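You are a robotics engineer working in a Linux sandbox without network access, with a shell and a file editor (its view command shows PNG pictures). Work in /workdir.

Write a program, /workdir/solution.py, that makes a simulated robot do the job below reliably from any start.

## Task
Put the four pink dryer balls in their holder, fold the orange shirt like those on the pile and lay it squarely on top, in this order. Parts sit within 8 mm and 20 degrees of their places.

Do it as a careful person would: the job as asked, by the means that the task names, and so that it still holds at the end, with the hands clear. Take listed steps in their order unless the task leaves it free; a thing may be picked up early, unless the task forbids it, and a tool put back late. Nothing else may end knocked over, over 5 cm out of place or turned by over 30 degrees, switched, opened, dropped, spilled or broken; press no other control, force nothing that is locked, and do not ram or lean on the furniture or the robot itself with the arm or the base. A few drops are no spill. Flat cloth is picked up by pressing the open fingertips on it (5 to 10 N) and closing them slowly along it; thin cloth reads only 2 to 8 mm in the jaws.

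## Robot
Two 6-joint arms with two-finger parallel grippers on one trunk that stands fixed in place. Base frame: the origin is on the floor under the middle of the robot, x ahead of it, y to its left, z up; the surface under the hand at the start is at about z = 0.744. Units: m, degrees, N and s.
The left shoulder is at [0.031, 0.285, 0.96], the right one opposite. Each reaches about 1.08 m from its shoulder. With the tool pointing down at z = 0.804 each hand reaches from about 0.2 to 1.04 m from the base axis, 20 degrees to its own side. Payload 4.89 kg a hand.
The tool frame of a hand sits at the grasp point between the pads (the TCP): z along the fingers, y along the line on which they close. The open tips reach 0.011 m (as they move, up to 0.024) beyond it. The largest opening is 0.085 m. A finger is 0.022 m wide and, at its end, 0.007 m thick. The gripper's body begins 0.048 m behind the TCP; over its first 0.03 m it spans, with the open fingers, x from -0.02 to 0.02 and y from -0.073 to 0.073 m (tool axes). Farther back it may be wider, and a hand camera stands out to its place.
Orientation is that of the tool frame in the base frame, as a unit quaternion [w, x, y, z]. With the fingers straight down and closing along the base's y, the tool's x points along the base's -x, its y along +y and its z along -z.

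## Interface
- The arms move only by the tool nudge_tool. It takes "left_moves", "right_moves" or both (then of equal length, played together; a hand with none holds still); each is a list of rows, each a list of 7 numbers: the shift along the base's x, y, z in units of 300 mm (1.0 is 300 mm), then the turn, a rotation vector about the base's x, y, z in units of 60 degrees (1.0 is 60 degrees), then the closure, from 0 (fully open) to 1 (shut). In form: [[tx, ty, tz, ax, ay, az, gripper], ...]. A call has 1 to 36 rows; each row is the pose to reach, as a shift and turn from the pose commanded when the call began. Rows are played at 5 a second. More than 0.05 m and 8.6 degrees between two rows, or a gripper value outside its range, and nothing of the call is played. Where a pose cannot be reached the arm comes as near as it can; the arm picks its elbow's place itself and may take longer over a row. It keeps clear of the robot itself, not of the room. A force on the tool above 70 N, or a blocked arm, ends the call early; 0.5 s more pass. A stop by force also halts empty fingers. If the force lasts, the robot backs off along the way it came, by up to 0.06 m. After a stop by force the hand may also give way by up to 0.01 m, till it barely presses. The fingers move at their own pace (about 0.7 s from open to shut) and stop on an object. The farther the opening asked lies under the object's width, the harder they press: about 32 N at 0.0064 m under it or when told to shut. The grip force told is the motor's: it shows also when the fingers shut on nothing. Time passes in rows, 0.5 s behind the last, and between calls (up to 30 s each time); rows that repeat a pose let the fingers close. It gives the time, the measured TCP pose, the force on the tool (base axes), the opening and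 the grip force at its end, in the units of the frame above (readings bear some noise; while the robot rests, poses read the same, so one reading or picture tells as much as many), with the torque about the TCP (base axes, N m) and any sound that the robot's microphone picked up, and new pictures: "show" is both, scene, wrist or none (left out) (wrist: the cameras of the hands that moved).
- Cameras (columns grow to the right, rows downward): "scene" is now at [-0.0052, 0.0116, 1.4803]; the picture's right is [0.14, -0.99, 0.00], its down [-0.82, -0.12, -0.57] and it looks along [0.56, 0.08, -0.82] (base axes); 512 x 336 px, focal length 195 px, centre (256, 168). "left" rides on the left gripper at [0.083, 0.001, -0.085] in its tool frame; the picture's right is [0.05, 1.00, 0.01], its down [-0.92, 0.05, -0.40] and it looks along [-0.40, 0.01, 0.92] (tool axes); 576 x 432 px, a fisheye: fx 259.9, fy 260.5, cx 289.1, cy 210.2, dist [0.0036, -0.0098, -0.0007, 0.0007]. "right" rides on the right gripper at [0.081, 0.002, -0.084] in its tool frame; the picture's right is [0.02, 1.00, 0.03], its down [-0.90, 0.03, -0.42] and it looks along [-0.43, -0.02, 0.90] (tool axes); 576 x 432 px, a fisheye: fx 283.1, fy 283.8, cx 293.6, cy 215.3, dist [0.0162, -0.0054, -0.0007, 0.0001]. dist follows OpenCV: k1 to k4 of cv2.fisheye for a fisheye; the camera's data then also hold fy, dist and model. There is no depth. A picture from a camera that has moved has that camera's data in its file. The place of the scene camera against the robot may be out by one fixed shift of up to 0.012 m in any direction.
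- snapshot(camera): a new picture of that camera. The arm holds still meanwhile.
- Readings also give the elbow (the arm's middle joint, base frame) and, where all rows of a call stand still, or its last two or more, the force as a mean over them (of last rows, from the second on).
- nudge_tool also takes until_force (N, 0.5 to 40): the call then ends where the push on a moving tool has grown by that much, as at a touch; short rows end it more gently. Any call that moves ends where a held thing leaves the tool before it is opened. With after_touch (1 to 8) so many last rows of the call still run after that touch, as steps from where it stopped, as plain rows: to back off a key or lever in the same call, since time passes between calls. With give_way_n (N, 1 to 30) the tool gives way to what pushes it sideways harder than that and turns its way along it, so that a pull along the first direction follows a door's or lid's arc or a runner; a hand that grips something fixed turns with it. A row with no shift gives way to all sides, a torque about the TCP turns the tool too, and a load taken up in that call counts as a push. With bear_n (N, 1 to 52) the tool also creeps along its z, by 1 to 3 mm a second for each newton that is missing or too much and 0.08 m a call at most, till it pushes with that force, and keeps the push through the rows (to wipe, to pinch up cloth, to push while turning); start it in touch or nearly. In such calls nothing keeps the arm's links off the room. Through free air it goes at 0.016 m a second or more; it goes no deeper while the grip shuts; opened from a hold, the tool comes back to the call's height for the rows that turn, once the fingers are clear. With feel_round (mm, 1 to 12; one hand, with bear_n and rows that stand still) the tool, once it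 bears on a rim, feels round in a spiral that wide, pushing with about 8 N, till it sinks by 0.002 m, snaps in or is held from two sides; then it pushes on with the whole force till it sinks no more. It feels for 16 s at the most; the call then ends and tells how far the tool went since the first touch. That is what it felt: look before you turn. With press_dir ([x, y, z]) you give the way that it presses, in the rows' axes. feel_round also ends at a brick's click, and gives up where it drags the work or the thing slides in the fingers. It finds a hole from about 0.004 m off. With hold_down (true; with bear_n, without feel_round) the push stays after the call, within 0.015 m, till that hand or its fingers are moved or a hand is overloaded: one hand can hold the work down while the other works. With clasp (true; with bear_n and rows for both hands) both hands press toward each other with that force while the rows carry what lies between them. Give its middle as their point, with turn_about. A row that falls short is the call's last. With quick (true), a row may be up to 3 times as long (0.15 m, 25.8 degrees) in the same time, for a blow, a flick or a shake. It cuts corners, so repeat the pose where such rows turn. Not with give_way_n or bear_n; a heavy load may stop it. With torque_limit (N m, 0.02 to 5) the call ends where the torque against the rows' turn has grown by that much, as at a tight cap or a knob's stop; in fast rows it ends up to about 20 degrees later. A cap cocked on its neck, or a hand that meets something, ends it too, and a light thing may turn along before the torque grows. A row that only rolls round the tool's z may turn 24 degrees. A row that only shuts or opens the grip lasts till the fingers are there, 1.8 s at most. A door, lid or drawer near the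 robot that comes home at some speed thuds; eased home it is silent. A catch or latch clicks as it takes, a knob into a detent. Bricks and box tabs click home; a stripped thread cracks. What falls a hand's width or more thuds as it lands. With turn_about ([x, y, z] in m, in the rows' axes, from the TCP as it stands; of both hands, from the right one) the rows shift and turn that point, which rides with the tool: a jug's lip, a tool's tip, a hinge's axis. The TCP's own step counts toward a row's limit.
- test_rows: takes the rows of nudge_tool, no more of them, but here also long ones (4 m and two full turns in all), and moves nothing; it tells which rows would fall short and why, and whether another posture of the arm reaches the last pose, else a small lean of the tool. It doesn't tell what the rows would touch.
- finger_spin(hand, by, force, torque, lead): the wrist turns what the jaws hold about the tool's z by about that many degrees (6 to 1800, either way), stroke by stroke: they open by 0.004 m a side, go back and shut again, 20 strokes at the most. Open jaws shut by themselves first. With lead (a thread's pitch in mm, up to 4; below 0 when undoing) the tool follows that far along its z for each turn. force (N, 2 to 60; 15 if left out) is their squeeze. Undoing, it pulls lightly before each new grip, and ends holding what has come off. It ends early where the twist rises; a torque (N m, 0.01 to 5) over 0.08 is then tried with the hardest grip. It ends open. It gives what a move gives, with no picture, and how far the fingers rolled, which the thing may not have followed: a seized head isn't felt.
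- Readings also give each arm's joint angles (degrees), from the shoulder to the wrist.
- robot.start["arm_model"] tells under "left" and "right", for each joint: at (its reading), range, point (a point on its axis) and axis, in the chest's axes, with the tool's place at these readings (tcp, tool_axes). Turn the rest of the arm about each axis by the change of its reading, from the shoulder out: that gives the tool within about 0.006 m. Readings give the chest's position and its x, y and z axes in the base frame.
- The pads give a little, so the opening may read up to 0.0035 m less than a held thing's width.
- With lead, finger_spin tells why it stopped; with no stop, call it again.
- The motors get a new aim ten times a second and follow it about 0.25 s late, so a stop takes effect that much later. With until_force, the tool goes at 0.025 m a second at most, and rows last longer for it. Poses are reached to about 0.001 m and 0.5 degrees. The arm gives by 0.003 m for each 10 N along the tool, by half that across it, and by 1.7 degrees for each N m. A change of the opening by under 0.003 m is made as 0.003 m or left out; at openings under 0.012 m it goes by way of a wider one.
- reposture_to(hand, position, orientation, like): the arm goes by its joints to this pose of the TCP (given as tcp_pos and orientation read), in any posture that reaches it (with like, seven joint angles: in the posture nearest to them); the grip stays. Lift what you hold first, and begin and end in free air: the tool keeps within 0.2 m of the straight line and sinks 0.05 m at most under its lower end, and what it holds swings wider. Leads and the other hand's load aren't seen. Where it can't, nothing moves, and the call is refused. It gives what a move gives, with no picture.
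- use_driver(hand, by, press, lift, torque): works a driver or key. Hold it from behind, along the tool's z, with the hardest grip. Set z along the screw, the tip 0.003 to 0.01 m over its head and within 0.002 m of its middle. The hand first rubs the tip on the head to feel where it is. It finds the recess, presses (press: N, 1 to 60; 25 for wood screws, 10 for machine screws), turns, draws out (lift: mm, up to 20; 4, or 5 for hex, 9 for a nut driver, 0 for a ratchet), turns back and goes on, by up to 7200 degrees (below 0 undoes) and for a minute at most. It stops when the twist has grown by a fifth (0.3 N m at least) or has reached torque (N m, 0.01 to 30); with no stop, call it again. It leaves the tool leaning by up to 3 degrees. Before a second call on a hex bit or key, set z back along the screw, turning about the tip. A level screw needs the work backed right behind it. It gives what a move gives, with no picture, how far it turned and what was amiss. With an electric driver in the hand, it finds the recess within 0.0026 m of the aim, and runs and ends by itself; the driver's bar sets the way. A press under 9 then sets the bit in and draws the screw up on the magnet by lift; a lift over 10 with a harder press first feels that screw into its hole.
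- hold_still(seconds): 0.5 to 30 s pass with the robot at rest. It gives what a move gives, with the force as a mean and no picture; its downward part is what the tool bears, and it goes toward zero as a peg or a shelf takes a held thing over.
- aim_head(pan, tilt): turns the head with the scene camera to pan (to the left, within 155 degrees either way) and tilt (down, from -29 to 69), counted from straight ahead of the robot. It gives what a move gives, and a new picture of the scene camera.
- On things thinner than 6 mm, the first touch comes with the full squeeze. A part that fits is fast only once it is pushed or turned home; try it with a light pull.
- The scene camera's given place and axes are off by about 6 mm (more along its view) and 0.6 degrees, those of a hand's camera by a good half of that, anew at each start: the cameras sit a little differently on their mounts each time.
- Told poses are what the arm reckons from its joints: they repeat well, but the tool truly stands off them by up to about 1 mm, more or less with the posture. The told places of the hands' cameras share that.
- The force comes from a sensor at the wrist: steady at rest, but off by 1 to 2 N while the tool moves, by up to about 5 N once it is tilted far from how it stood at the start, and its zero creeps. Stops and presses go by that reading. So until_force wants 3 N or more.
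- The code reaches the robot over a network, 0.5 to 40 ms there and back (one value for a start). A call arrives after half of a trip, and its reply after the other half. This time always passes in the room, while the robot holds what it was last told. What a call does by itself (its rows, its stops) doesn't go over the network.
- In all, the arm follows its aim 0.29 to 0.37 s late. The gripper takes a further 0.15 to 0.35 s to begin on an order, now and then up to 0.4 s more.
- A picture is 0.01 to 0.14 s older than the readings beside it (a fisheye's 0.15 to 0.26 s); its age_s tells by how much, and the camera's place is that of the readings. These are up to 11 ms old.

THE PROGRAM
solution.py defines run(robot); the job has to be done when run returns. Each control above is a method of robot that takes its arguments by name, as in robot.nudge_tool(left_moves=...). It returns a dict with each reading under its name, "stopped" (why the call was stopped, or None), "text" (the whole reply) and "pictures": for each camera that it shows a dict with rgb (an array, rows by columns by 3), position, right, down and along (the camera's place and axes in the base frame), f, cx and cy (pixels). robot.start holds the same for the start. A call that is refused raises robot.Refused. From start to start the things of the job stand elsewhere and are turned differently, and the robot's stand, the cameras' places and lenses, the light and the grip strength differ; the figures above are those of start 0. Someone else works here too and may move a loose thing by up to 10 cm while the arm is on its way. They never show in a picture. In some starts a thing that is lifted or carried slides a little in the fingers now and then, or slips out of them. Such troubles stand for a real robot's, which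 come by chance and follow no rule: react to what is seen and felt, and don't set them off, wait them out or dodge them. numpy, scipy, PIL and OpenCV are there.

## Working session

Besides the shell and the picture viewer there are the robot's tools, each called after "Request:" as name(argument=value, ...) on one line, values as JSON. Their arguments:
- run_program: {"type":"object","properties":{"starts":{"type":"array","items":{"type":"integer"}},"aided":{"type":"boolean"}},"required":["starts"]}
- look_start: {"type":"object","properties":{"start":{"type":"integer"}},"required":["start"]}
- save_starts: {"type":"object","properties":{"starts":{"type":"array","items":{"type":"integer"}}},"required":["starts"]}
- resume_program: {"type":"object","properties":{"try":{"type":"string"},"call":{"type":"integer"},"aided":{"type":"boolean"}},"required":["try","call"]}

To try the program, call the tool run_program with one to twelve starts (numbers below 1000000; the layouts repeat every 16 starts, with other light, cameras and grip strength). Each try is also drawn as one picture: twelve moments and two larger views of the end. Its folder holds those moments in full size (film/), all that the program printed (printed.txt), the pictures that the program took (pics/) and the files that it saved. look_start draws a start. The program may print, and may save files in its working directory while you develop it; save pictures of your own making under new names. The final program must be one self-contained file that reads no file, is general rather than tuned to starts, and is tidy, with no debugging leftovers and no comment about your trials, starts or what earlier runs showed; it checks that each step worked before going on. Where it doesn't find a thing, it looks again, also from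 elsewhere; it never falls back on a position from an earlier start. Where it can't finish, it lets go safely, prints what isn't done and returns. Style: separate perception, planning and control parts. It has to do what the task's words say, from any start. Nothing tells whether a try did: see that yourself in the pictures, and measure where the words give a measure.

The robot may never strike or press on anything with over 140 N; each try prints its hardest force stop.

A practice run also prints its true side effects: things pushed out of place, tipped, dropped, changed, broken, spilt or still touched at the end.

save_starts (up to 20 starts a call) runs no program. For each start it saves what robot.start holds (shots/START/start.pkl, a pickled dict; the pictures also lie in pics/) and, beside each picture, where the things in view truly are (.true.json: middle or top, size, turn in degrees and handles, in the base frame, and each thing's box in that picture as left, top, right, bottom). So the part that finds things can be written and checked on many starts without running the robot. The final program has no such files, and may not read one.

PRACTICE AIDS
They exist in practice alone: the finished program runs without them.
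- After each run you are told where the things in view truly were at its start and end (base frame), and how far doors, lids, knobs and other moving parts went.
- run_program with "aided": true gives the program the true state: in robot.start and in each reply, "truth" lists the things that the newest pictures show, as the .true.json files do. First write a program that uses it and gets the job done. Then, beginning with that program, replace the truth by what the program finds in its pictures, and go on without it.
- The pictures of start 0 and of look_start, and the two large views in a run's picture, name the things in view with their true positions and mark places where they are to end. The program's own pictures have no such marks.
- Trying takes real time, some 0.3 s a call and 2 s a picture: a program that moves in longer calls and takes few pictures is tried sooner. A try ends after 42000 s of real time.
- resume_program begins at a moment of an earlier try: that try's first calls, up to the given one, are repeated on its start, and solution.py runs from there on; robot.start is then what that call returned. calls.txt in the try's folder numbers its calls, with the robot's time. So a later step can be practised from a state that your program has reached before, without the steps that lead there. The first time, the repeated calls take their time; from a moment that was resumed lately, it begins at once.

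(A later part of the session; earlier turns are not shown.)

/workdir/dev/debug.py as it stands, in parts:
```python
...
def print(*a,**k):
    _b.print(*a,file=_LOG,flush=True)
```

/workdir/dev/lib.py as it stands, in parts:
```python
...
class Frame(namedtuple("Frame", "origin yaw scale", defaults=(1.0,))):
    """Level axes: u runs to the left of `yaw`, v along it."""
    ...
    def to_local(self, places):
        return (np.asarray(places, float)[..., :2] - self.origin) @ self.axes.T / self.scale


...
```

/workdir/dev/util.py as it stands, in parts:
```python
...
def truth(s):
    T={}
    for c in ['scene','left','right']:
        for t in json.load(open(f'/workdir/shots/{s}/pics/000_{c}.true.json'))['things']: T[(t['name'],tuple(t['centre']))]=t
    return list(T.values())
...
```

View /workdir/pics/m.png

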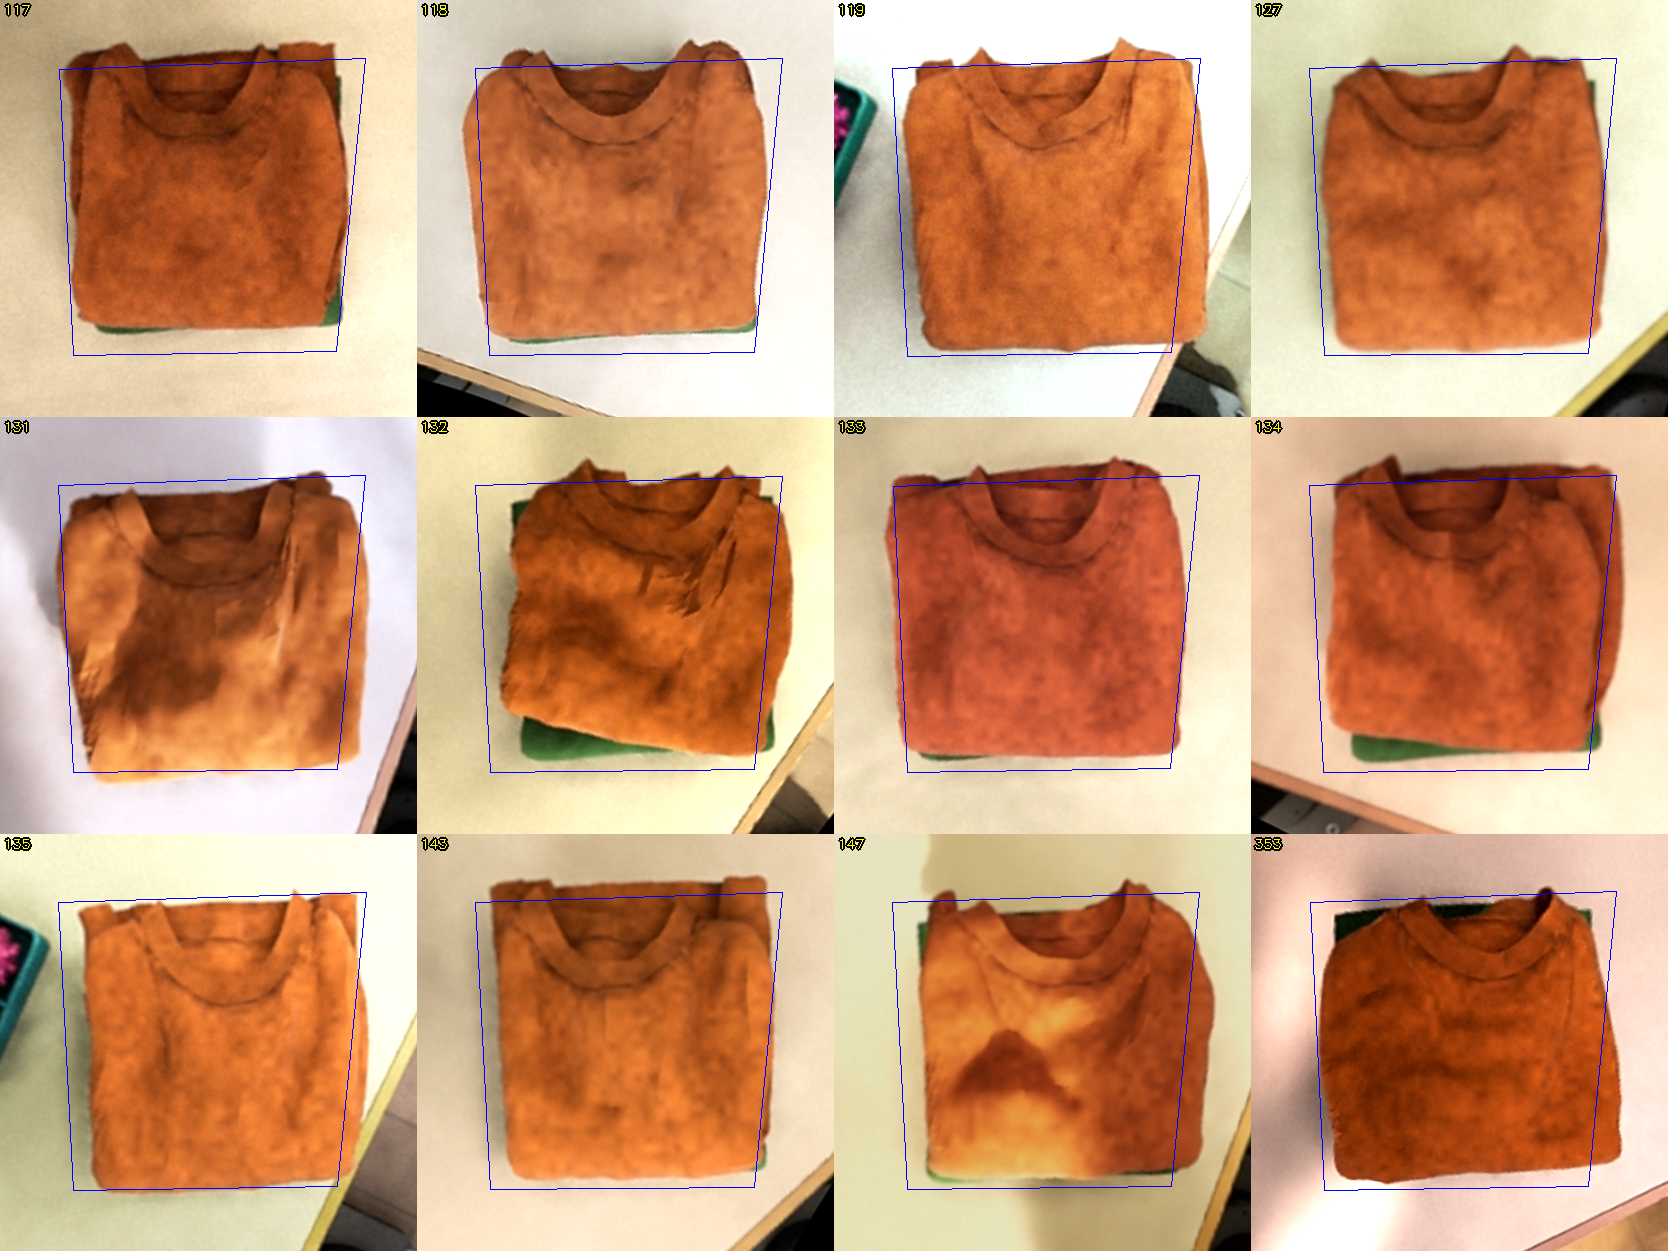

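```bash
cd /workdir/dev; python3 - <<'E'
from util import *; from lib import *
T=truth(15)
for t in T:
    if 'holder' in t['name'] or 'ball' in t['name']: print({k:v for k,v in t.items() if k not in('box',)})
R={353:((.713,-.719),107,[(.753,-.737),(.695,-.758),(.735,-.687),(.68,-.702)]),
117:((.926,-.492),-158,[(.945,-.455),(.913,-.527),(.967,-.507),(.89,-.472)]),
118:((.731,-.234),-97,[(.762,-.207),(.758,-.262),(.709,-.203),(.697,-.261)]),
119:((.724,-.264),-169,[(.744,-.227),(.688,-.244),(.757,-.289),(.699,-.296)]),
127:((.976,-.067),-109,[(.992,-.103),(.953,-.022),(1.014,-.051),(.94,-.085)]),
131:((.83,-.194),117,[(.838,-.152),(.795,-.18),(.866,-.206),(.812,-.231)]),
132:((.968,-.306),-117,[(.926,-.323),(1.007,-.293),(.978,-.349),(.953,-.264)]),
133:((.926,-.491),-158,[(.937,-.454),(.913,-.526),(.964,-.503),(.891,-.471)]),
134:((.731,-.235),-97,[(.76,-.214),(.756,-.263),(.711,-.203),(.704,-.263)]),
135:((.724,-.264),-169,[(.745,-.229),(.69,-.244),(.759,-.29),(.703,-.297)]),
143:((.976,-.068),-109,[(.992,-.109),(.957,-.025),(1.018,-.047),(.94,-.086)]),
147:((.83,-.195),117,[(.844,-.157),(.788,-.179),(.867,-.207),(.812,-.233)])}
for s,(c,y,B) in R.items():
    L=Frame(np.array(c),y).to_local(np.array(B))*1000; print(s,L.round().tolist())
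E
sed -n 1,281p src/40_job.py
```

```text
{'name': 'ball holder', 'centre': [0.976, -0.068, 0.751], 'size': [0.131, 0.131, 0.028], 'yaw': -109.0, 'tilt': 0, 'foot_top_z': [0.737, 0.765]}
{'name': 'dryer ball', 'centre': [0.911, 0.183, 0.763], 'size': [0.054, 0.054, 0.053], 'yaw': -149.0, 'tilt': 0, 'foot_top_z': [0.737, 0.79]}
{'name': 'dryer ball', 'centre': [0.774, 0.227, 0.763], 'size': [0.054, 0.054, 0.053], 'yaw': -154.0, 'tilt': 0, 'foot_top_z': [0.737, 0.79]}
{'name': 'dryer ball', 'centre': [0.806, 0.098, 0.763], 'size': [0.054, 0.054, 0.053], 'yaw': -76.0, 'tilt': 0, 'foot_top_z': [0.737, 0.79]}
{'name': 'dryer ball', 'centre': [0.643, 0.293, 0.763], 'size': [0.054, 0.054, 0.053], 'yaw': 5.0, 'tilt': 0, 'foot_top_z': [0.737, 0.79]}
353 [[-33.0, -29.0], [29.0, -32.0], [-30.0, 24.0], [27.0, 26.0]]
117 [[-27.0, -31.0], [28.0, 25.0], [29.0, -32.0], [-32.0, 26.0]]
118 [[27.0, -31.0], [30.0, 25.0], [-26.0, -28.0], [-30.0, 31.0]]
119 [[-33.0, -27.0], [-27.0, 32.0], [31.0, -28.0], [27.0, 31.0]]
127 [[27.0, 29.0], [-36.0, -35.0], [31.0, -27.0], [-28.0, 29.0]]
131 [[-26.0, 34.0], [25.0, 28.0], [-27.0, -27.0], [33.0, -25.0]]
132 [[-30.0, 34.0], [29.0, -29.0], [28.0, 34.0], [-32.0, -31.0]]
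133 [[-30.0, -24.0], [28.0, 25.0], [25.0, -31.0], [-32.0, 25.0]]
134 [[26.0, -24.0], [28.0, 25.0], [-24.0, -29.0], [-23.0, 31.0]]
135 [[-30.0, -27.0], [-26.0, 30.0], [32.0, -29.0], [28.0, 27.0]]
143 [[28.0, 34.0], [-32.0, -34.0], [33.0, -34.0], [-28.0, 29.0]]
147 [[-30.0, 28.0], [30.0, 33.0], [-28.0, -27.0], [33.0, -26.0]]
# ======================================================================================
# The job
# ======================================================================================

PATIENCE = 1200  # seconds after which no new attempt at the shirt is begun


class Scene:
    """What is known of the table and the things on it, and the looks that keep it fresh."""

    LOOKOUTS = ((0.55, 0.33), (0.68, 0.22), (0.4, 0.55), (0.38, 0.25))
    WORKSPACE = Grid((0.65, 0.0), 1.0, 0.004)

    def __init__(self, rig):
        self.rig = rig
        self.z = NOMINAL_TABLE_Z
        self.table = self.holder = self.pile = self.heap = None
        self.balls = []
        self.bearing = 0.0

    @property
    def clear_z(self):
        return self.z + 0.15

    def overview(self, lookout):
        x, y = self.LOOKOUTS[lookout % len(self.LOOKOUTS)]
        swing = turn(UP, np.clip(self.bearing, -25, 25))
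        poses = {hand: Pose(swing @ [x, y * SIDE[hand], self.z + 0.38], swing @ tool_axes(0), FULL_GAP)
                 for hand in HANDS}
        self.rig.travel(poses, self.clear_z, pause(2))
        return [self.rig.look(camera) for camera in ("scene",) + HANDS]

    def survey(self):
        """Find everything, measuring the table's height by touch."""
        views = []
        for lookout in range(len(self.LOOKOUTS)):
            views += self.overview(lookout)
            if self._identify(views):
                break
            views.append(self.rig.face(at(0.7 * heading(self.bearing), self.z)))
        else:
            raise Stuck("the table, the holder, the pile or the shirt was not found")
        self._feel_height()
        self._identify(views)

    def _identify(self, views):
        def nearest_sighting(finder, place_of):
            seen = [(view, finder(view, self.WORKSPACE, self.z)) for view in views]
            seen = [(distance(view.pos[:2], place_of(found)) / (view.pos[2] - self.z), found)
                    for view, found in seen if found is not None]
            return min(seen, key=lambda sighting: sighting[0])[1] if seen else None

        holder = nearest_sighting(find_holder, lambda box: box.centre)
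        pile = nearest_sighting(find_pile, lambda box: box.centre)
        heap = nearest_sighting(find_heap, lambda place: place)
        places = [box.centre for box in (holder, pile) if box] + ([] if heap is None else [heap])
        if places:
            self.bearing = yaw_of(np.mean(places, axis=0))
        if len(places) < 3:
            return False
        table = find_table(views, self.z, np.array(places))
        if table is None:
            return False
        self.holder, self.pile, self.heap, self.table = holder, pile, heap, table
        self.list_balls(views)
        return True

    def list_balls(self, views):
        """Merge the balls of several views, trusting the steepest sighting of each."""
        seen = [(distance(view.pos[:2], ball) / (view.pos[2] - self.z), ball)
                for view in views for ball in find_balls(view, self.WORKSPACE, self.z)]
        self.balls = []
        for slant, ball in sorted(seen, key=lambda sighting: sighting[0]):
            if (slant < 1.6 and self.table.margin(ball) > -0.02
                    and all(distance(ball, known) > 0.042 for known in self.balls)):
                self.balls.append(ball)

    def room(self, places, but=None):
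        """Free distance round places, up to the holder, the pile and the balls."""
        free = np.minimum(box_distance(self.holder, places), box_distance(self.pile, places) - 0.01)
        for ball in self.balls:
            if but is None or distance(ball, but) > 0.03:
                free = np.minimum(free, np.linalg.norm(places[..., :2] - ball, axis=-1) - BALL_RADIUS)
        return free

    def ground(self, places, radii):
        """The height of the highest known thing within a radius of each place; a wall backs the table."""
        return self.z + np.max([PILE_HEIGHT * (box_distance(self.pile, places) < radii + 0.01),
                                2.4 * BALL_RADIUS * (box_distance(self.holder, places) < radii),
                                1.0 * (self.table.depth_of(places) + radii > self.table.DEPTH - 0.02)], axis=0)

    def free_spot(self, hands, near):
        """An empty place on the table that the hands reach with their fingers down."""
        places = Grid(near, 0.6, 0.03).places().reshape(-1, 2)
        free = np.minimum(self.room(places), self.table.margin(places))
        free = np.minimum(free, np.linalg.norm(places - self.heap, axis=1) - 0.13)
        merit = np.minimum(free, 0.12) - 0.1 * np.linalg.norm(places - near, axis=1)
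        for place in places[np.argsort(-merit)]:
            if all(reaches(hand, at(place, self.z + rise), tool_axes(outward_yaw(hand, place)), 0.03)
                   for hand in hands for rise in (0.0, 0.16)):
                return place
        raise Stuck("no free place on the table is within reach")

    def _feel_height(self):
        spot = self.free_spot(["right"], (self.heap + self.pile.centre) / 2)
        above = Pose(at(spot, self.z + 0.045), tool_axes(outward_yaw("right", spot)), 0.0)
        self.rig.travel({"right": above}, self.clear_z, pause())
        height = self.rig.touch_down("right", 0.055)
        if height is None:
            raise Stuck("the table's top was not felt")
        self.z = self.table.z = height
        self.rig.move(Leg({"right": Pose(at(spot, self.clear_z))}))


class BallStowing:
    """Takes the loose balls to the holder's cells, one by one."""

    GRASP_HEIGHT = 0.036
    SEATED = 0.014

    def __init__(self, rig, scene):
        self.rig, self.scene = rig, scene

    def run(self):
        scene = self.scene
        for attempt in range(16):
            loose = [ball for ball in scene.balls if not self._seated(ball)]
            if loose and self._stow(min(loose, key=lambda ball: distance(ball, scene.holder.centre))):
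                continue
            if not loose and not self._empty_cells(self._holder_hand()):
                return
            views = scene.overview(attempt)
            grid = Grid(scene.holder.centre, 0.3, 0.003)
            sightings = (find_holder(view, grid, scene.z) for view in reversed(views))
            scene.holder = next((box for box in sightings if box), scene.holder)
            scene.list_balls(views)
            self._empty_cells(self._holder_hand())
        raise Stuck("not all four balls are in the holder")

    def _seated(self, ball):
        return min(distance(ball, cell) for cell in holder_cells(self.scene.holder)) < self.SEATED

    def _holder_hand(self):
        return min(HANDS, key=lambda hand: distance(ARM_BASE[hand][:2], self.scene.holder.centre))

    def _go(self, hand, pose):
        """Bring a hand to rest at a pose while the other one waits on its own side."""
        idle = OTHER[hand]
        aside = Pose(np.array([0.45, 0.5 * SIDE[idle], self.scene.z + 0.36]), tool_axes(0))
        self.rig.travel({hand: pose, idle: aside}, self.scene.clear_z, pause(2))

    def _holds_ball(self, hand):
        return self.rig.aim[hand].gap < 0.03 < self.rig.gap(hand)

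    def _refresh_balls(self, hand, view, centre, radius):
        """Replace what is known of the balls round a place by what a close view shows."""
        scene = self.scene
        seen = find_balls(view, Grid(centre, radius + 0.04, 0.0015), scene.z)
        if self._holds_ball(hand):
            toward_held = unit(self.rig.aim[hand].pos - view.pos)
            seen = [ball for ball in seen
                    if unit(at(ball, scene.z + BALL_RADIUS) - view.pos) @ toward_held < 0.955]
        seen = [ball for ball in seen if distance(ball, centre) < radius]
        scene.balls = seen + [ball for ball in scene.balls if distance(ball, centre) >= radius
                              and all(distance(ball, new) > 0.04 for new in seen)]
        return seen

    def _empty_cells(self, hand):
        """Look at the holder from above and return its empty cells."""
        scene = self.scene
        for height in (0.26, 0.26, 0.38, 0.26, 0.45, 0.26):
            self._go(hand, viewpoint(hand, at(scene.holder.centre, scene.z), height))
            view = self.rig.look(hand)
            holder = find_holder(view, Grid(scene.holder.centre, 0.25, 0.001), scene.z)
            if holder is None:
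                continue
            shift = distance(holder.centre, scene.holder.centre)
            scene.holder = holder
            if shift < 0.025 and height < 0.3:
                balls = self._refresh_balls(hand, view, holder.centre, 0.085)
                return [cell for cell in holder_cells(holder)
                        if all(distance(cell, ball) > self.SEATED for ball in balls)]
        raise Stuck("the ball holder is no longer to be seen")

    def _stow(self, ball):
        """Take one ball to the holder, or nearer to the hand that reaches the holder."""
        hand = self._holder_hand()
        if self._grasp_pose(hand, ball) is not None:
            return self._pick(hand, ball) and self._put_in_holder(hand)
        hand = OTHER[hand]
        if not self._pick(hand, ball):
            return False
        self.put_down()
        return True

    def put_down(self):
        """Set a ball that is in hand on a free place that both hands reach."""
        scene = self.scene
        for hand in filter(self._holds_ball, HANDS):
            spot = scene.free_spot(HANDS, self.rig.aim[hand].pos[:2])
            self._go(hand, Pose(at(spot, scene.z + self.GRASP_HEIGHT + 0.012), tool_axes(outward_yaw(hand, spot))))
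            self.rig.touch_down(hand, 0.025)
            self._let_go(hand)
            scene.balls.append(spot)

    def _grasp_pose(self, hand, ball):
        scene = self.scene
        lifted = 0.012 if box_distance(scene.holder, ball) < 0 else 0.0
        middle = at(ball, scene.z + BALL_RADIUS + lifted)
        rot = plan_ball_grasp(hand, middle, lambda spots: scene.room(spots, but=ball))
        if rot is None:
            return None
        return Pose(middle - (self.GRASP_HEIGHT - BALL_RADIUS) * rot[:, 2], rot, 0.078)

    def _pick(self, hand, ball):
        rig, scene = self.rig, self.scene
        back = 0.13
        for _ in range(7):
            grasp = self._grasp_pose(hand, ball)
            if grasp is None:
                return False
            self._go(hand, grasp._replace(pos=grasp.pos - back * grasp.rot[:, 2]))
            seen = self._refresh_balls(hand, rig.look(hand), ball, 0.13 if back > 0.1 else 0.035)
            seen = [found for found in seen if not self._seated(found)]
            if not seen:
                if back > 0.1:
                    return False
                back = 0.16
                continue
            found = min(seen, key=lambda place: distance(place, ball))
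            shift, ball = found - ball, found
            if back < 0.1 and np.linalg.norm(shift) < 0.01:
                break
            back = 0.055 if np.linalg.norm(shift) < 0.03 else 0.13
        else:
            return False
        goal = grasp.pos + at(shift, 0)
        arrived = rig.move(Leg({hand: Pose(goal - 0.04 * grasp.rot[:, 2])}, SLOW), Leg({hand: Pose(goal)}, SLOW))
        if arrived:
            rig.move(Leg({hand: Pose(gap=0.056)}), Leg({hand: Pose(gap=0.02)}))
        lifted = goal + 0.02 * UP
        rig.move(Leg({hand: Pose(lifted)}, SLOW), Leg({hand: Pose(lifted - 0.11 * grasp.rot[:, 2])}))
        scene.balls = [known for known in scene.balls if distance(known, ball) > 0.02]
        return self._holds_ball(hand)

    def _put_in_holder(self, hand):
        rig, scene = self.rig, self.scene
        for _ in range(4):
            cells = self._empty_cells(hand)
            if not self._holds_ball(hand):
                return False
            if not cells:
                raise Stuck("the holder has no empty cell for the ball in hand")
            cell = max(cells, key=lambda place: distance(place, ARM_BASE[hand][:2]))
            rot = plan_ball_release(hand, at(cell, scene.z + 0.04), scene.holder)
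            if rot is None:
                raise Stuck("the holder is out of reach")
            beyond = tip_reach(rig.gap(hand)) - (self.GRASP_HEIGHT - BALL_RADIUS)
            tips_below = beyond * abs(rot[2, 2]) + FINGER_WIDTH / 2 * abs(rot[2, 0])
            rim = scene.z + HOLDER_HEIGHT * scene.holder.size.mean() / 0.123
            goal = at(cell, rim + tips_below + 0.002) - (self.GRASP_HEIGHT - BALL_RADIUS) * rot[:, 2]
            self._go(hand, Pose(goal + 0.05 * UP, rot))
            if not self._holds_ball(hand):
                return False
            if holder_in_place(rig.look(hand), scene.holder, scene.z):
                break
        else:
            raise Stuck("the holder does not stay in place")
        rig.move(Leg({hand: Pose(goal + 0.018 * UP)}, SLOW))
        rig.move(Leg({hand: Pose(goal)}, 0.025), until_force=5)
        self._let_go(hand)
        self._empty_cells(hand)
        return True

    def _let_go(self, hand):
        here = self.rig.aim[hand]
        self.rig.move(Leg({hand: Pose(gap=min(self.rig.gap(hand) + 0.01, FULL_GAP))}), pause(2),
                      Leg({hand: Pose(here.pos + 0.02 * UP - 0.03 * here.rot[:, 2])}, SLOW),
                      Leg({hand: Pose(here.pos + 0.05 * UP - 0.07 * here.rot[:, 2])}))
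```

View /workdir/runs/042_start147/film.png

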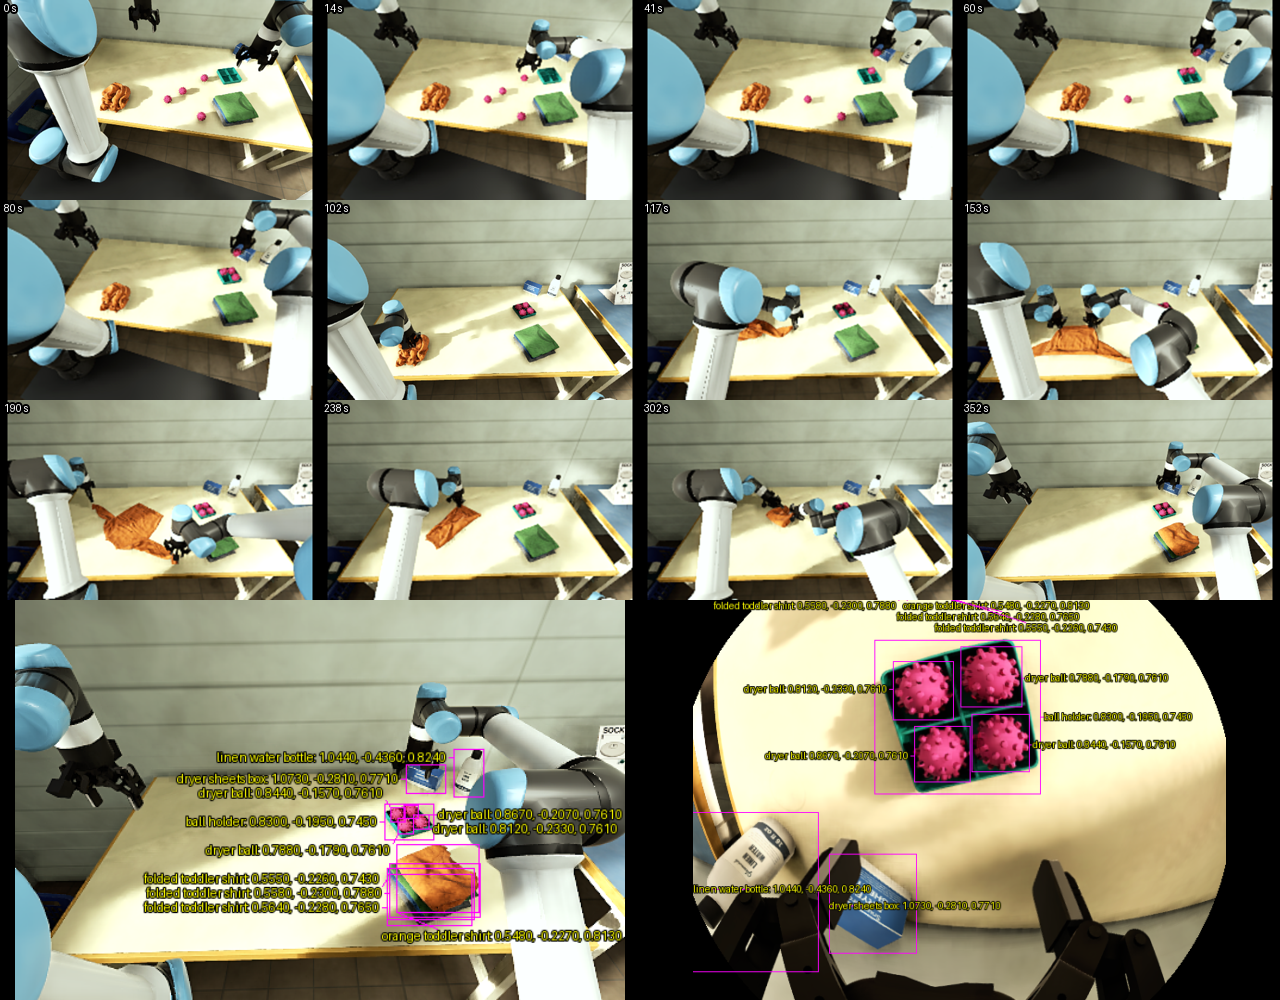

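```bash
cd /workdir/dev; grep -n -A5 'def holder_cells' src/*.py; python3 - <<'E'
from util import *; from lib import *
R={353:((.713,-.719),107,[(.753,-.737),(.695,-.758),(.735,-.687),(.68,-.702)]),
117:((.926,-.492),-158,[(.945,-.455),(.913,-.527),(.967,-.507),(.89,-.472)]),
118:((.731,-.234),-97,[(.762,-.207),(.758,-.262),(.709,-.203),(.697,-.261)]),
119:((.724,-.264),-169,[(.744,-.227),(.688,-.244),(.757,-.289),(.699,-.296)]),
127:((.976,-.067),-109,[(.992,-.103),(.953,-.022),(1.014,-.051),(.94,-.085)]),
131:((.83,-.194),117,[(.838,-.152),(.795,-.18),(.866,-.206),(.812,-.231)]),
132:((.968,-.306),-117,[(.926,-.323),(1.007,-.293),(.978,-.349),(.953,-.264)]),
133:((.926,-.491),-158,[(.937,-.454),(.913,-.526),(.964,-.503),(.891,-.471)]),
134:((.731,-.235),-97,[(.76,-.214),(.756,-.263),(.711,-.203),(.704,-.263)]),
135:((.724,-.264),-169,[(.745,-.229),(.69,-.244),(.759,-.29),(.703,-.297)]),
143:((.976,-.068),-109,[(.992,-.109),(.957,-.025),(1.018,-.047),(.94,-.086)]),
147:((.83,-.195),117,[(.844,-.157),(.788,-.179),(.867,-.207),(.812,-.233)])}
for s,(c,y,B) in R.items():
    h=[t for t in truth(s%16) if 'holder' in t['name']][0]; w=h['size'][0]; off=(w-.009)/4+.0008
    L=np.abs(Frame(np.array(c),y).to_local(np.array(B))); print(s,w,round(off*1000,1),round(L.mean()*1000,1),(np.linalg.norm(L-off,axis=1)*1000).round(1))
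E
cd ../runs; ls 042_start132; head -12 042_start132/calls.txt; for d in 042_*; do echo $d $(grep -ciE 'thud|left the|slip|sound' $d/calls.txt) $(grep -ci 'stop' $d/calls.txt); done; cmp ../solution.py ../dev/solution_042.py && echo same; ls -l --time-style=full-iso 042_*/film.png
```

```text
src/20_plan.py:158:def holder_cells(holder):
src/20_plan.py-159-    reach = (holder.size.mean() - 0.004) / 4 * np.sqrt(2)
src/20_plan.py-160-    return [holder.centre + reach * heading(holder.yaw + 45 + 90 * k) for k in range(4)]
src/20_plan.py-161-
src/20_plan.py-162-
src/20_plan.py-163-def best_orientation(hand, pos, cost_of_yaw, most_lean):
353 0.12 28.6 28.7 [4.5 3.5 4.8 3.3]
117 0.116 27.6 28.9 [3.9 2.4 5.1 4.8]
118 0.114 27.1 28.5 [3.6 4.1 1.8 5.2]
119 0.12 28.6 29.1 [4.4 3.6 2.5 2.8]
127 0.131 31.3 30.3 [5.1 6.3 3.8 4. ]
131 0.123 29.3 28.1 [5.5 4.6 3.5 5.7]
132 0.123 29.3 30.9 [4.9 0.5 4.6 3.4]
133 0.116 27.6 27.5 [4.4 2.4 3.9 4.9]
134 0.114 27.1 26.4 [2.8 2.6 4.  5.4]
135 0.12 28.6 28.8 [2.2 2.6 3.7 1.6]
143 0.131 31.3 31.5 [3.6 3.2 2.7 4. ]
147 0.123 29.3 29.3 [1.8 4.1 2.5 5.4]
calls.txt
film
film.png
pics
printed.txt
solution.py
1 1.7 s nudge_tool
2 1.8 s snapshot
3 1.8 s snapshot
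4 1.9 s snapshot
5 5.3 s nudge_tool
6 7.2 s nudge_tool
7 8.5 s nudge_tool
8 11.4 s nudge_tool
9 11.5 s snapshot
10 12.8 s nudge_tool
11 12.8 s snapshot
12 14.4 s nudge_tool
042_start117 0 0
042_start118 0 0
042_start119 0 0
042_start127 0 0
042_start131 0 0
042_start132 0 0
042_start133 0 0
042_start134 0 0
042_start135 0 0
042_start143 0 0
042_start147 0 0
042_start353 0 0
same
-rw-r--r-- 1 agent agent 1532135 1970-01-01 00:00:00.000000000 +0000 042_start117/film.png
-rw-r--r-- 1 agent agent 1534820 1970-01-01 00:00:00.000000000 +0000 042_start118/film.png
-rw-r--r-- 1 agent agent 1604657 1970-01-01 00:00:00.000000000 +0000 042_start119/film.png
-rw-r--r-- 1 agent agent 1615704 1970-01-01 00:00:00.000000000 +0000 042_start127/film.png
-rw-r--r-- 1 agent agent 1627146 1970-01-01 00:00:00.000000000 +0000 042_start131/film.png
-rw-r--r-- 1 agent agent 1606322 1970-01-01 00:00:00.000000000 +0000 042_start132/film.png
-rw-r--r-- 1 agent agent 1564699 1970-01-01 00:00:00.000000000 +0000 042_start133/film.png
-rw-r--r-- 1 agent agent 1509425 1970-01-01 00:00:00.000000000 +0000 042_start134/film.png
-rw-r--r-- 1 agent agent 1579190 1970-01-01 00:00:00.000000000 +0000 042_start135/film.png
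-rw-r--r-- 1 agent agent 1580554 1970-01-01 00:00:00.000000000 +0000 042_start143/film.png
-rw-r--r-- 1 agent agent 1556458 1970-01-01 00:00:00.000000000 +0000 042_start147/film.png
-rw-r--r-- 1 agent agent 1612299 1970-01-01 00:00:00.000000000 +0000 042_start353/film.png
```

```bash
cd /workdir/runs; ls 042_start132/film; python3 - <<'E'
import cv2,glob,numpy as np
ims=[]
for s in (118,131,132,143,353,134):
    im=cv2.imread(f'042_start{s}/film.png')[400:600,960:1280]
    fs=sorted(glob.glob(f'042_start{s}/film/*.png')); print(fs[-3:])
E
grep -nE 'open\(|pickle|import |TODO|start [0-9]|trial|debug' /workdir/solution.py; sed -n 1,30p /workdir/solution.py
```

```text
00_0s.png
01_13s.png
02_38s.png
03_58s.png
04_81s.png
05_100s.png
06_118s.png
07_142s.png
08_198s.png
09_244s.png
10_316s.png
11_368s.png
['042_start118/film/09_561s.png', '042_start118/film/10_663s.png', '042_start118/film/11_768s.png']
['042_start131/film/09_383s.png', '042_start131/film/10_461s.png', '042_start131/film/11_541s.png']
['042_start132/film/09_244s.png', '042_start132/film/10_316s.png', '042_start132/film/11_368s.png']
['042_start143/film/09_323s.png', '042_start143/film/10_407s.png', '042_start143/film/11_486s.png']
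['042_start353/film/09_301s.png', '042_start353/film/10_377s.png', '042_start353/film/11_441s.png']
['042_start134/film/09_276s.png', '042_start134/film/10_339s.png', '042_start134/film/11_401s.png']
6:import re
7:from collections import namedtuple
8:from itertools import islice, permutations, product
10:import cv2
11:import numpy as np
12:from scipy.interpolate import interp1d
13:from scipy.ndimage import map_coordinates
14:from scipy.optimize import least_squares
15:from scipy.spatial.distance import cdist
16:from scipy.spatial.transform import Rotation
"""Put four dryer balls in their holder, then unfold, fold and stack a toddler shirt.

The file has five parts: geometry, perception, planning, control and the job itself.
Lengths are in metres, angles in degrees, places in the robot's base frame.
"""
import re
from collections import namedtuple
from itertools import islice, permutations, product

import cv2
import numpy as np
from scipy.interpolate import interp1d
from scipy.ndimage import map_coordinates
from scipy.optimize import least_squares
from scipy.spatial.distance import cdist
from scipy.spatial.transform import Rotation

HANDS = ("left", "right")
SIDE = {"left": 1.0, "right": -1.0}
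OTHER = {"left": "right", "right": "left"}
NOMINAL_TABLE_Z = 0.744
FULL_GAP = 0.085
FINGER_WIDTH = 0.022
FINGER_THICKNESS = 0.007
UP = np.array([0.0, 0.0, 1.0])


class Stuck(Exception):
    """A step of the job cannot be completed."""
```

```bash
cd /workdir/runs; for d in 042_*; do echo $d $(grep -m1 aim_head $d/calls.txt); done; python3 - <<'E'
import cv2,glob,numpy as np
ims=[]
for d in sorted(glob.glob('042_*')):
    im=cv2.imread(sorted(glob.glob(d+'/film/*.png'))[-1]); h=cv2.cvtColor(im,cv2.COLOR_BGR2HSV)
    m=cv2.morphologyEx(((h[...,0]>4)&(h[...,0]<19)&(h[...,1]>140)&(h[...,2]>70)).astype(np.uint8),cv2.MORPH_OPEN,np.ones((9,9)))
    n,l,st,c=cv2.connectedComponentsWithStats(m); k=1+st[1:,4].argmax() if n>1 else 0
    t=cv2.resize(cv2.getRectSubPix(im,(130,110),tuple(map(float,c[k]))),None,fx=3,fy=3,interpolation=cv2.INTER_CUBIC)
    cv2.putText(t,d[9:],(5,20),0,.7,(255,0,0),2); ims.append(t)
cv2.imwrite('/workdir/pics/ends042.png',np.vstack([np.hstack(ims[i:i+4]) for i in (0,4,8)]))
E
```

```text
042_start117 81 96.5 s aim_head
042_start118 91 125.8 s aim_head
042_start119 81 95.9 s aim_head
042_start127 91 116.1 s aim_head
042_start131 81 99.4 s aim_head
042_start132 81 101.2 s aim_head
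042_start133 81 99.5 s aim_head
042_start134 91 125.2 s aim_head
042_start135 81 100.3 s aim_head
042_start143 91 116.2 s aim_head
042_start147 81 101.6 s aim_head
042_start353 5 4.1 s aim_head
```

View /workdir/pics/ends042.png

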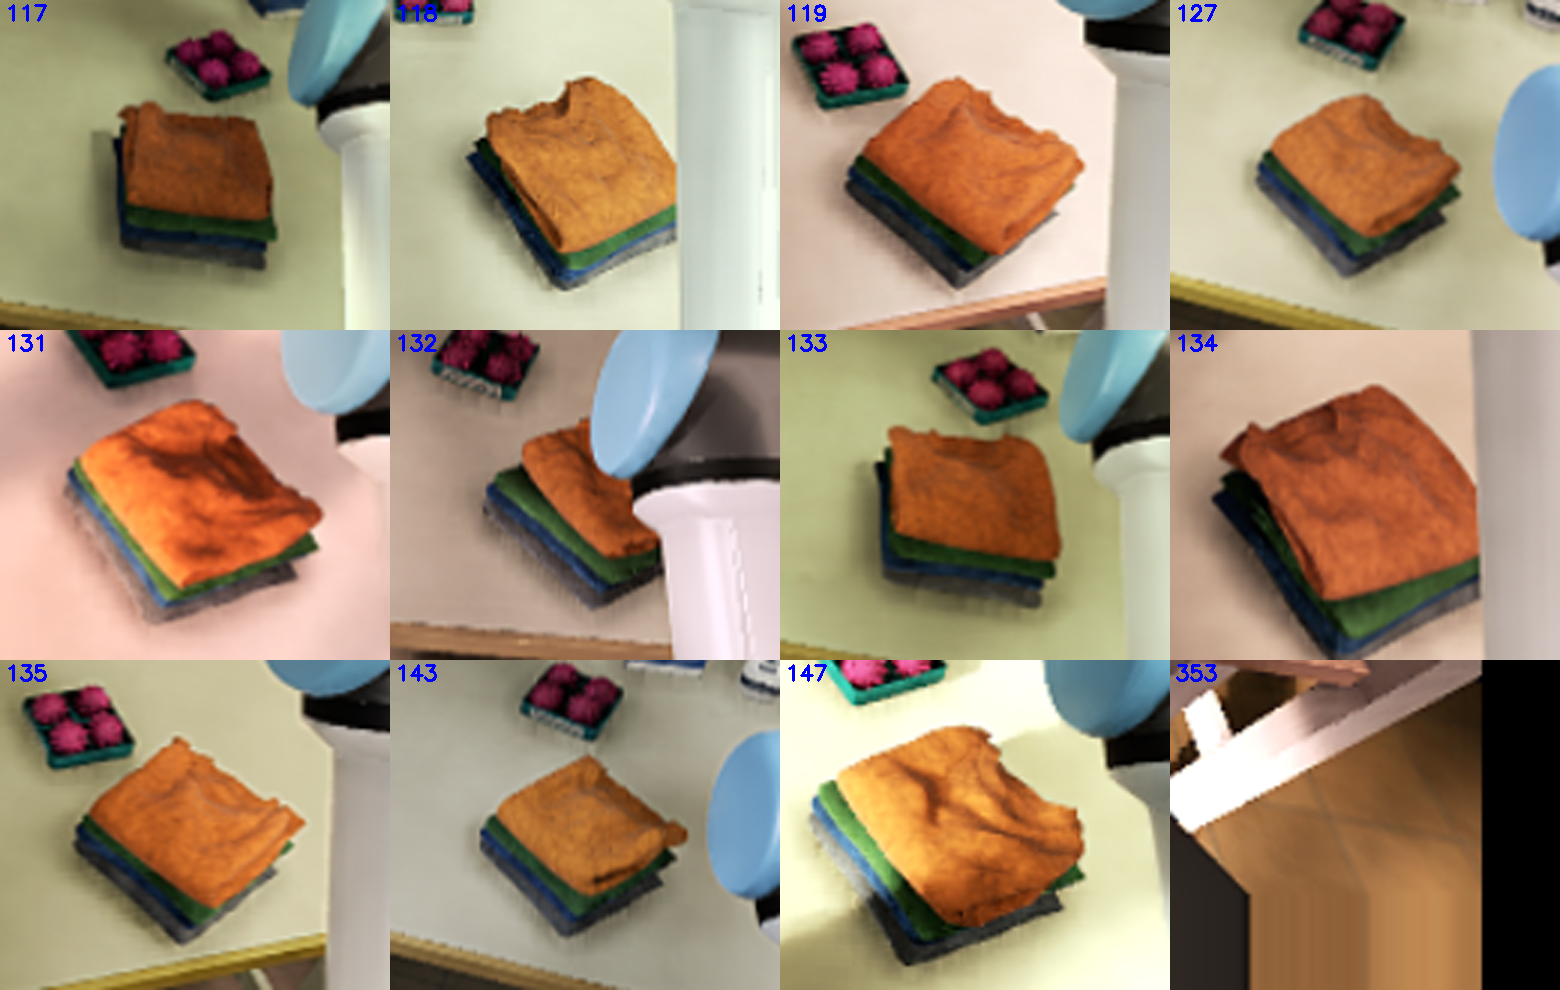

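View /workdir/runs/042_start132/film.png

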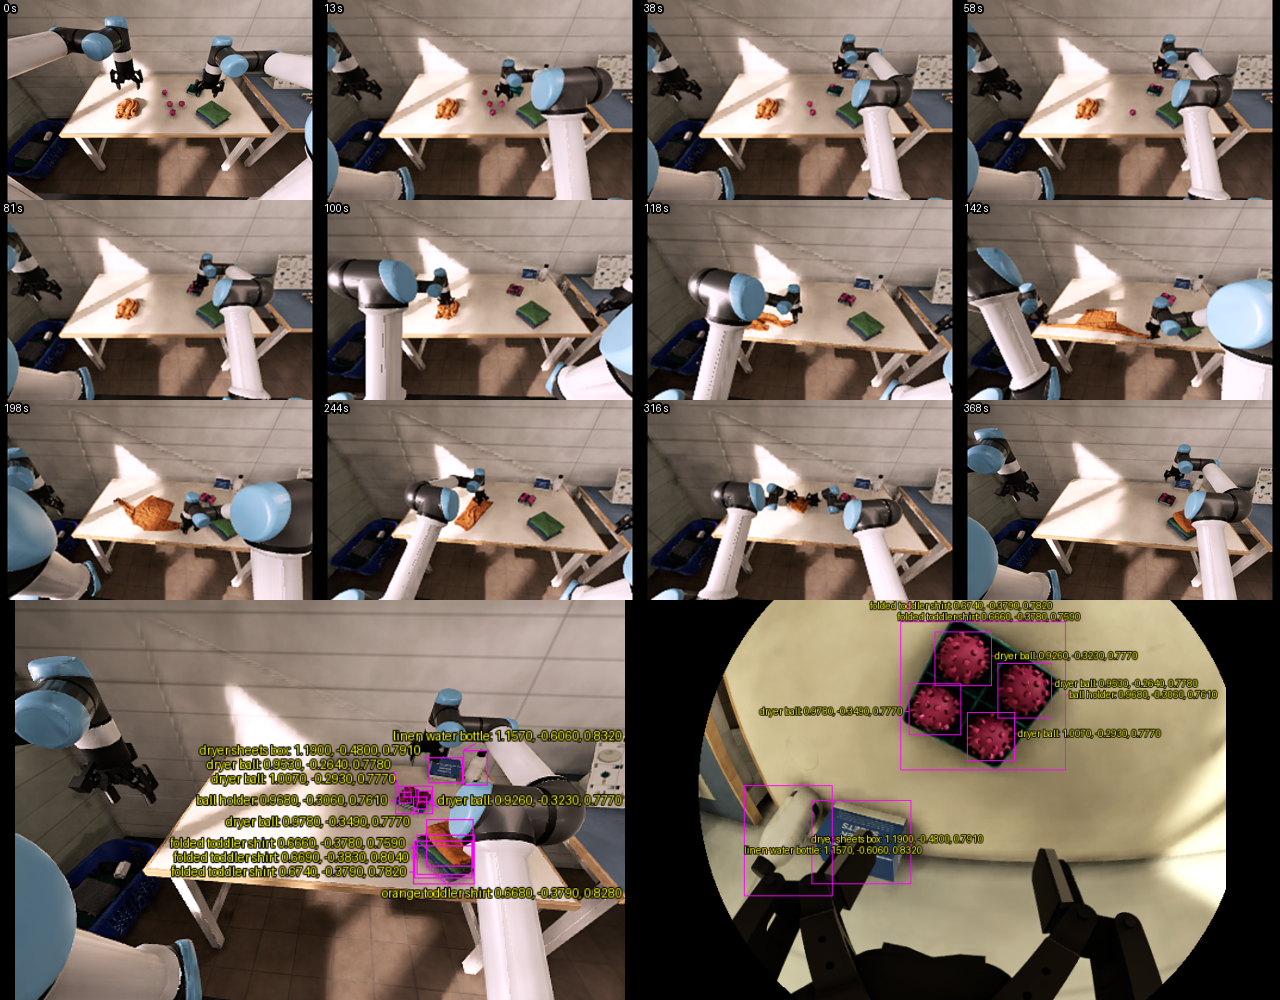

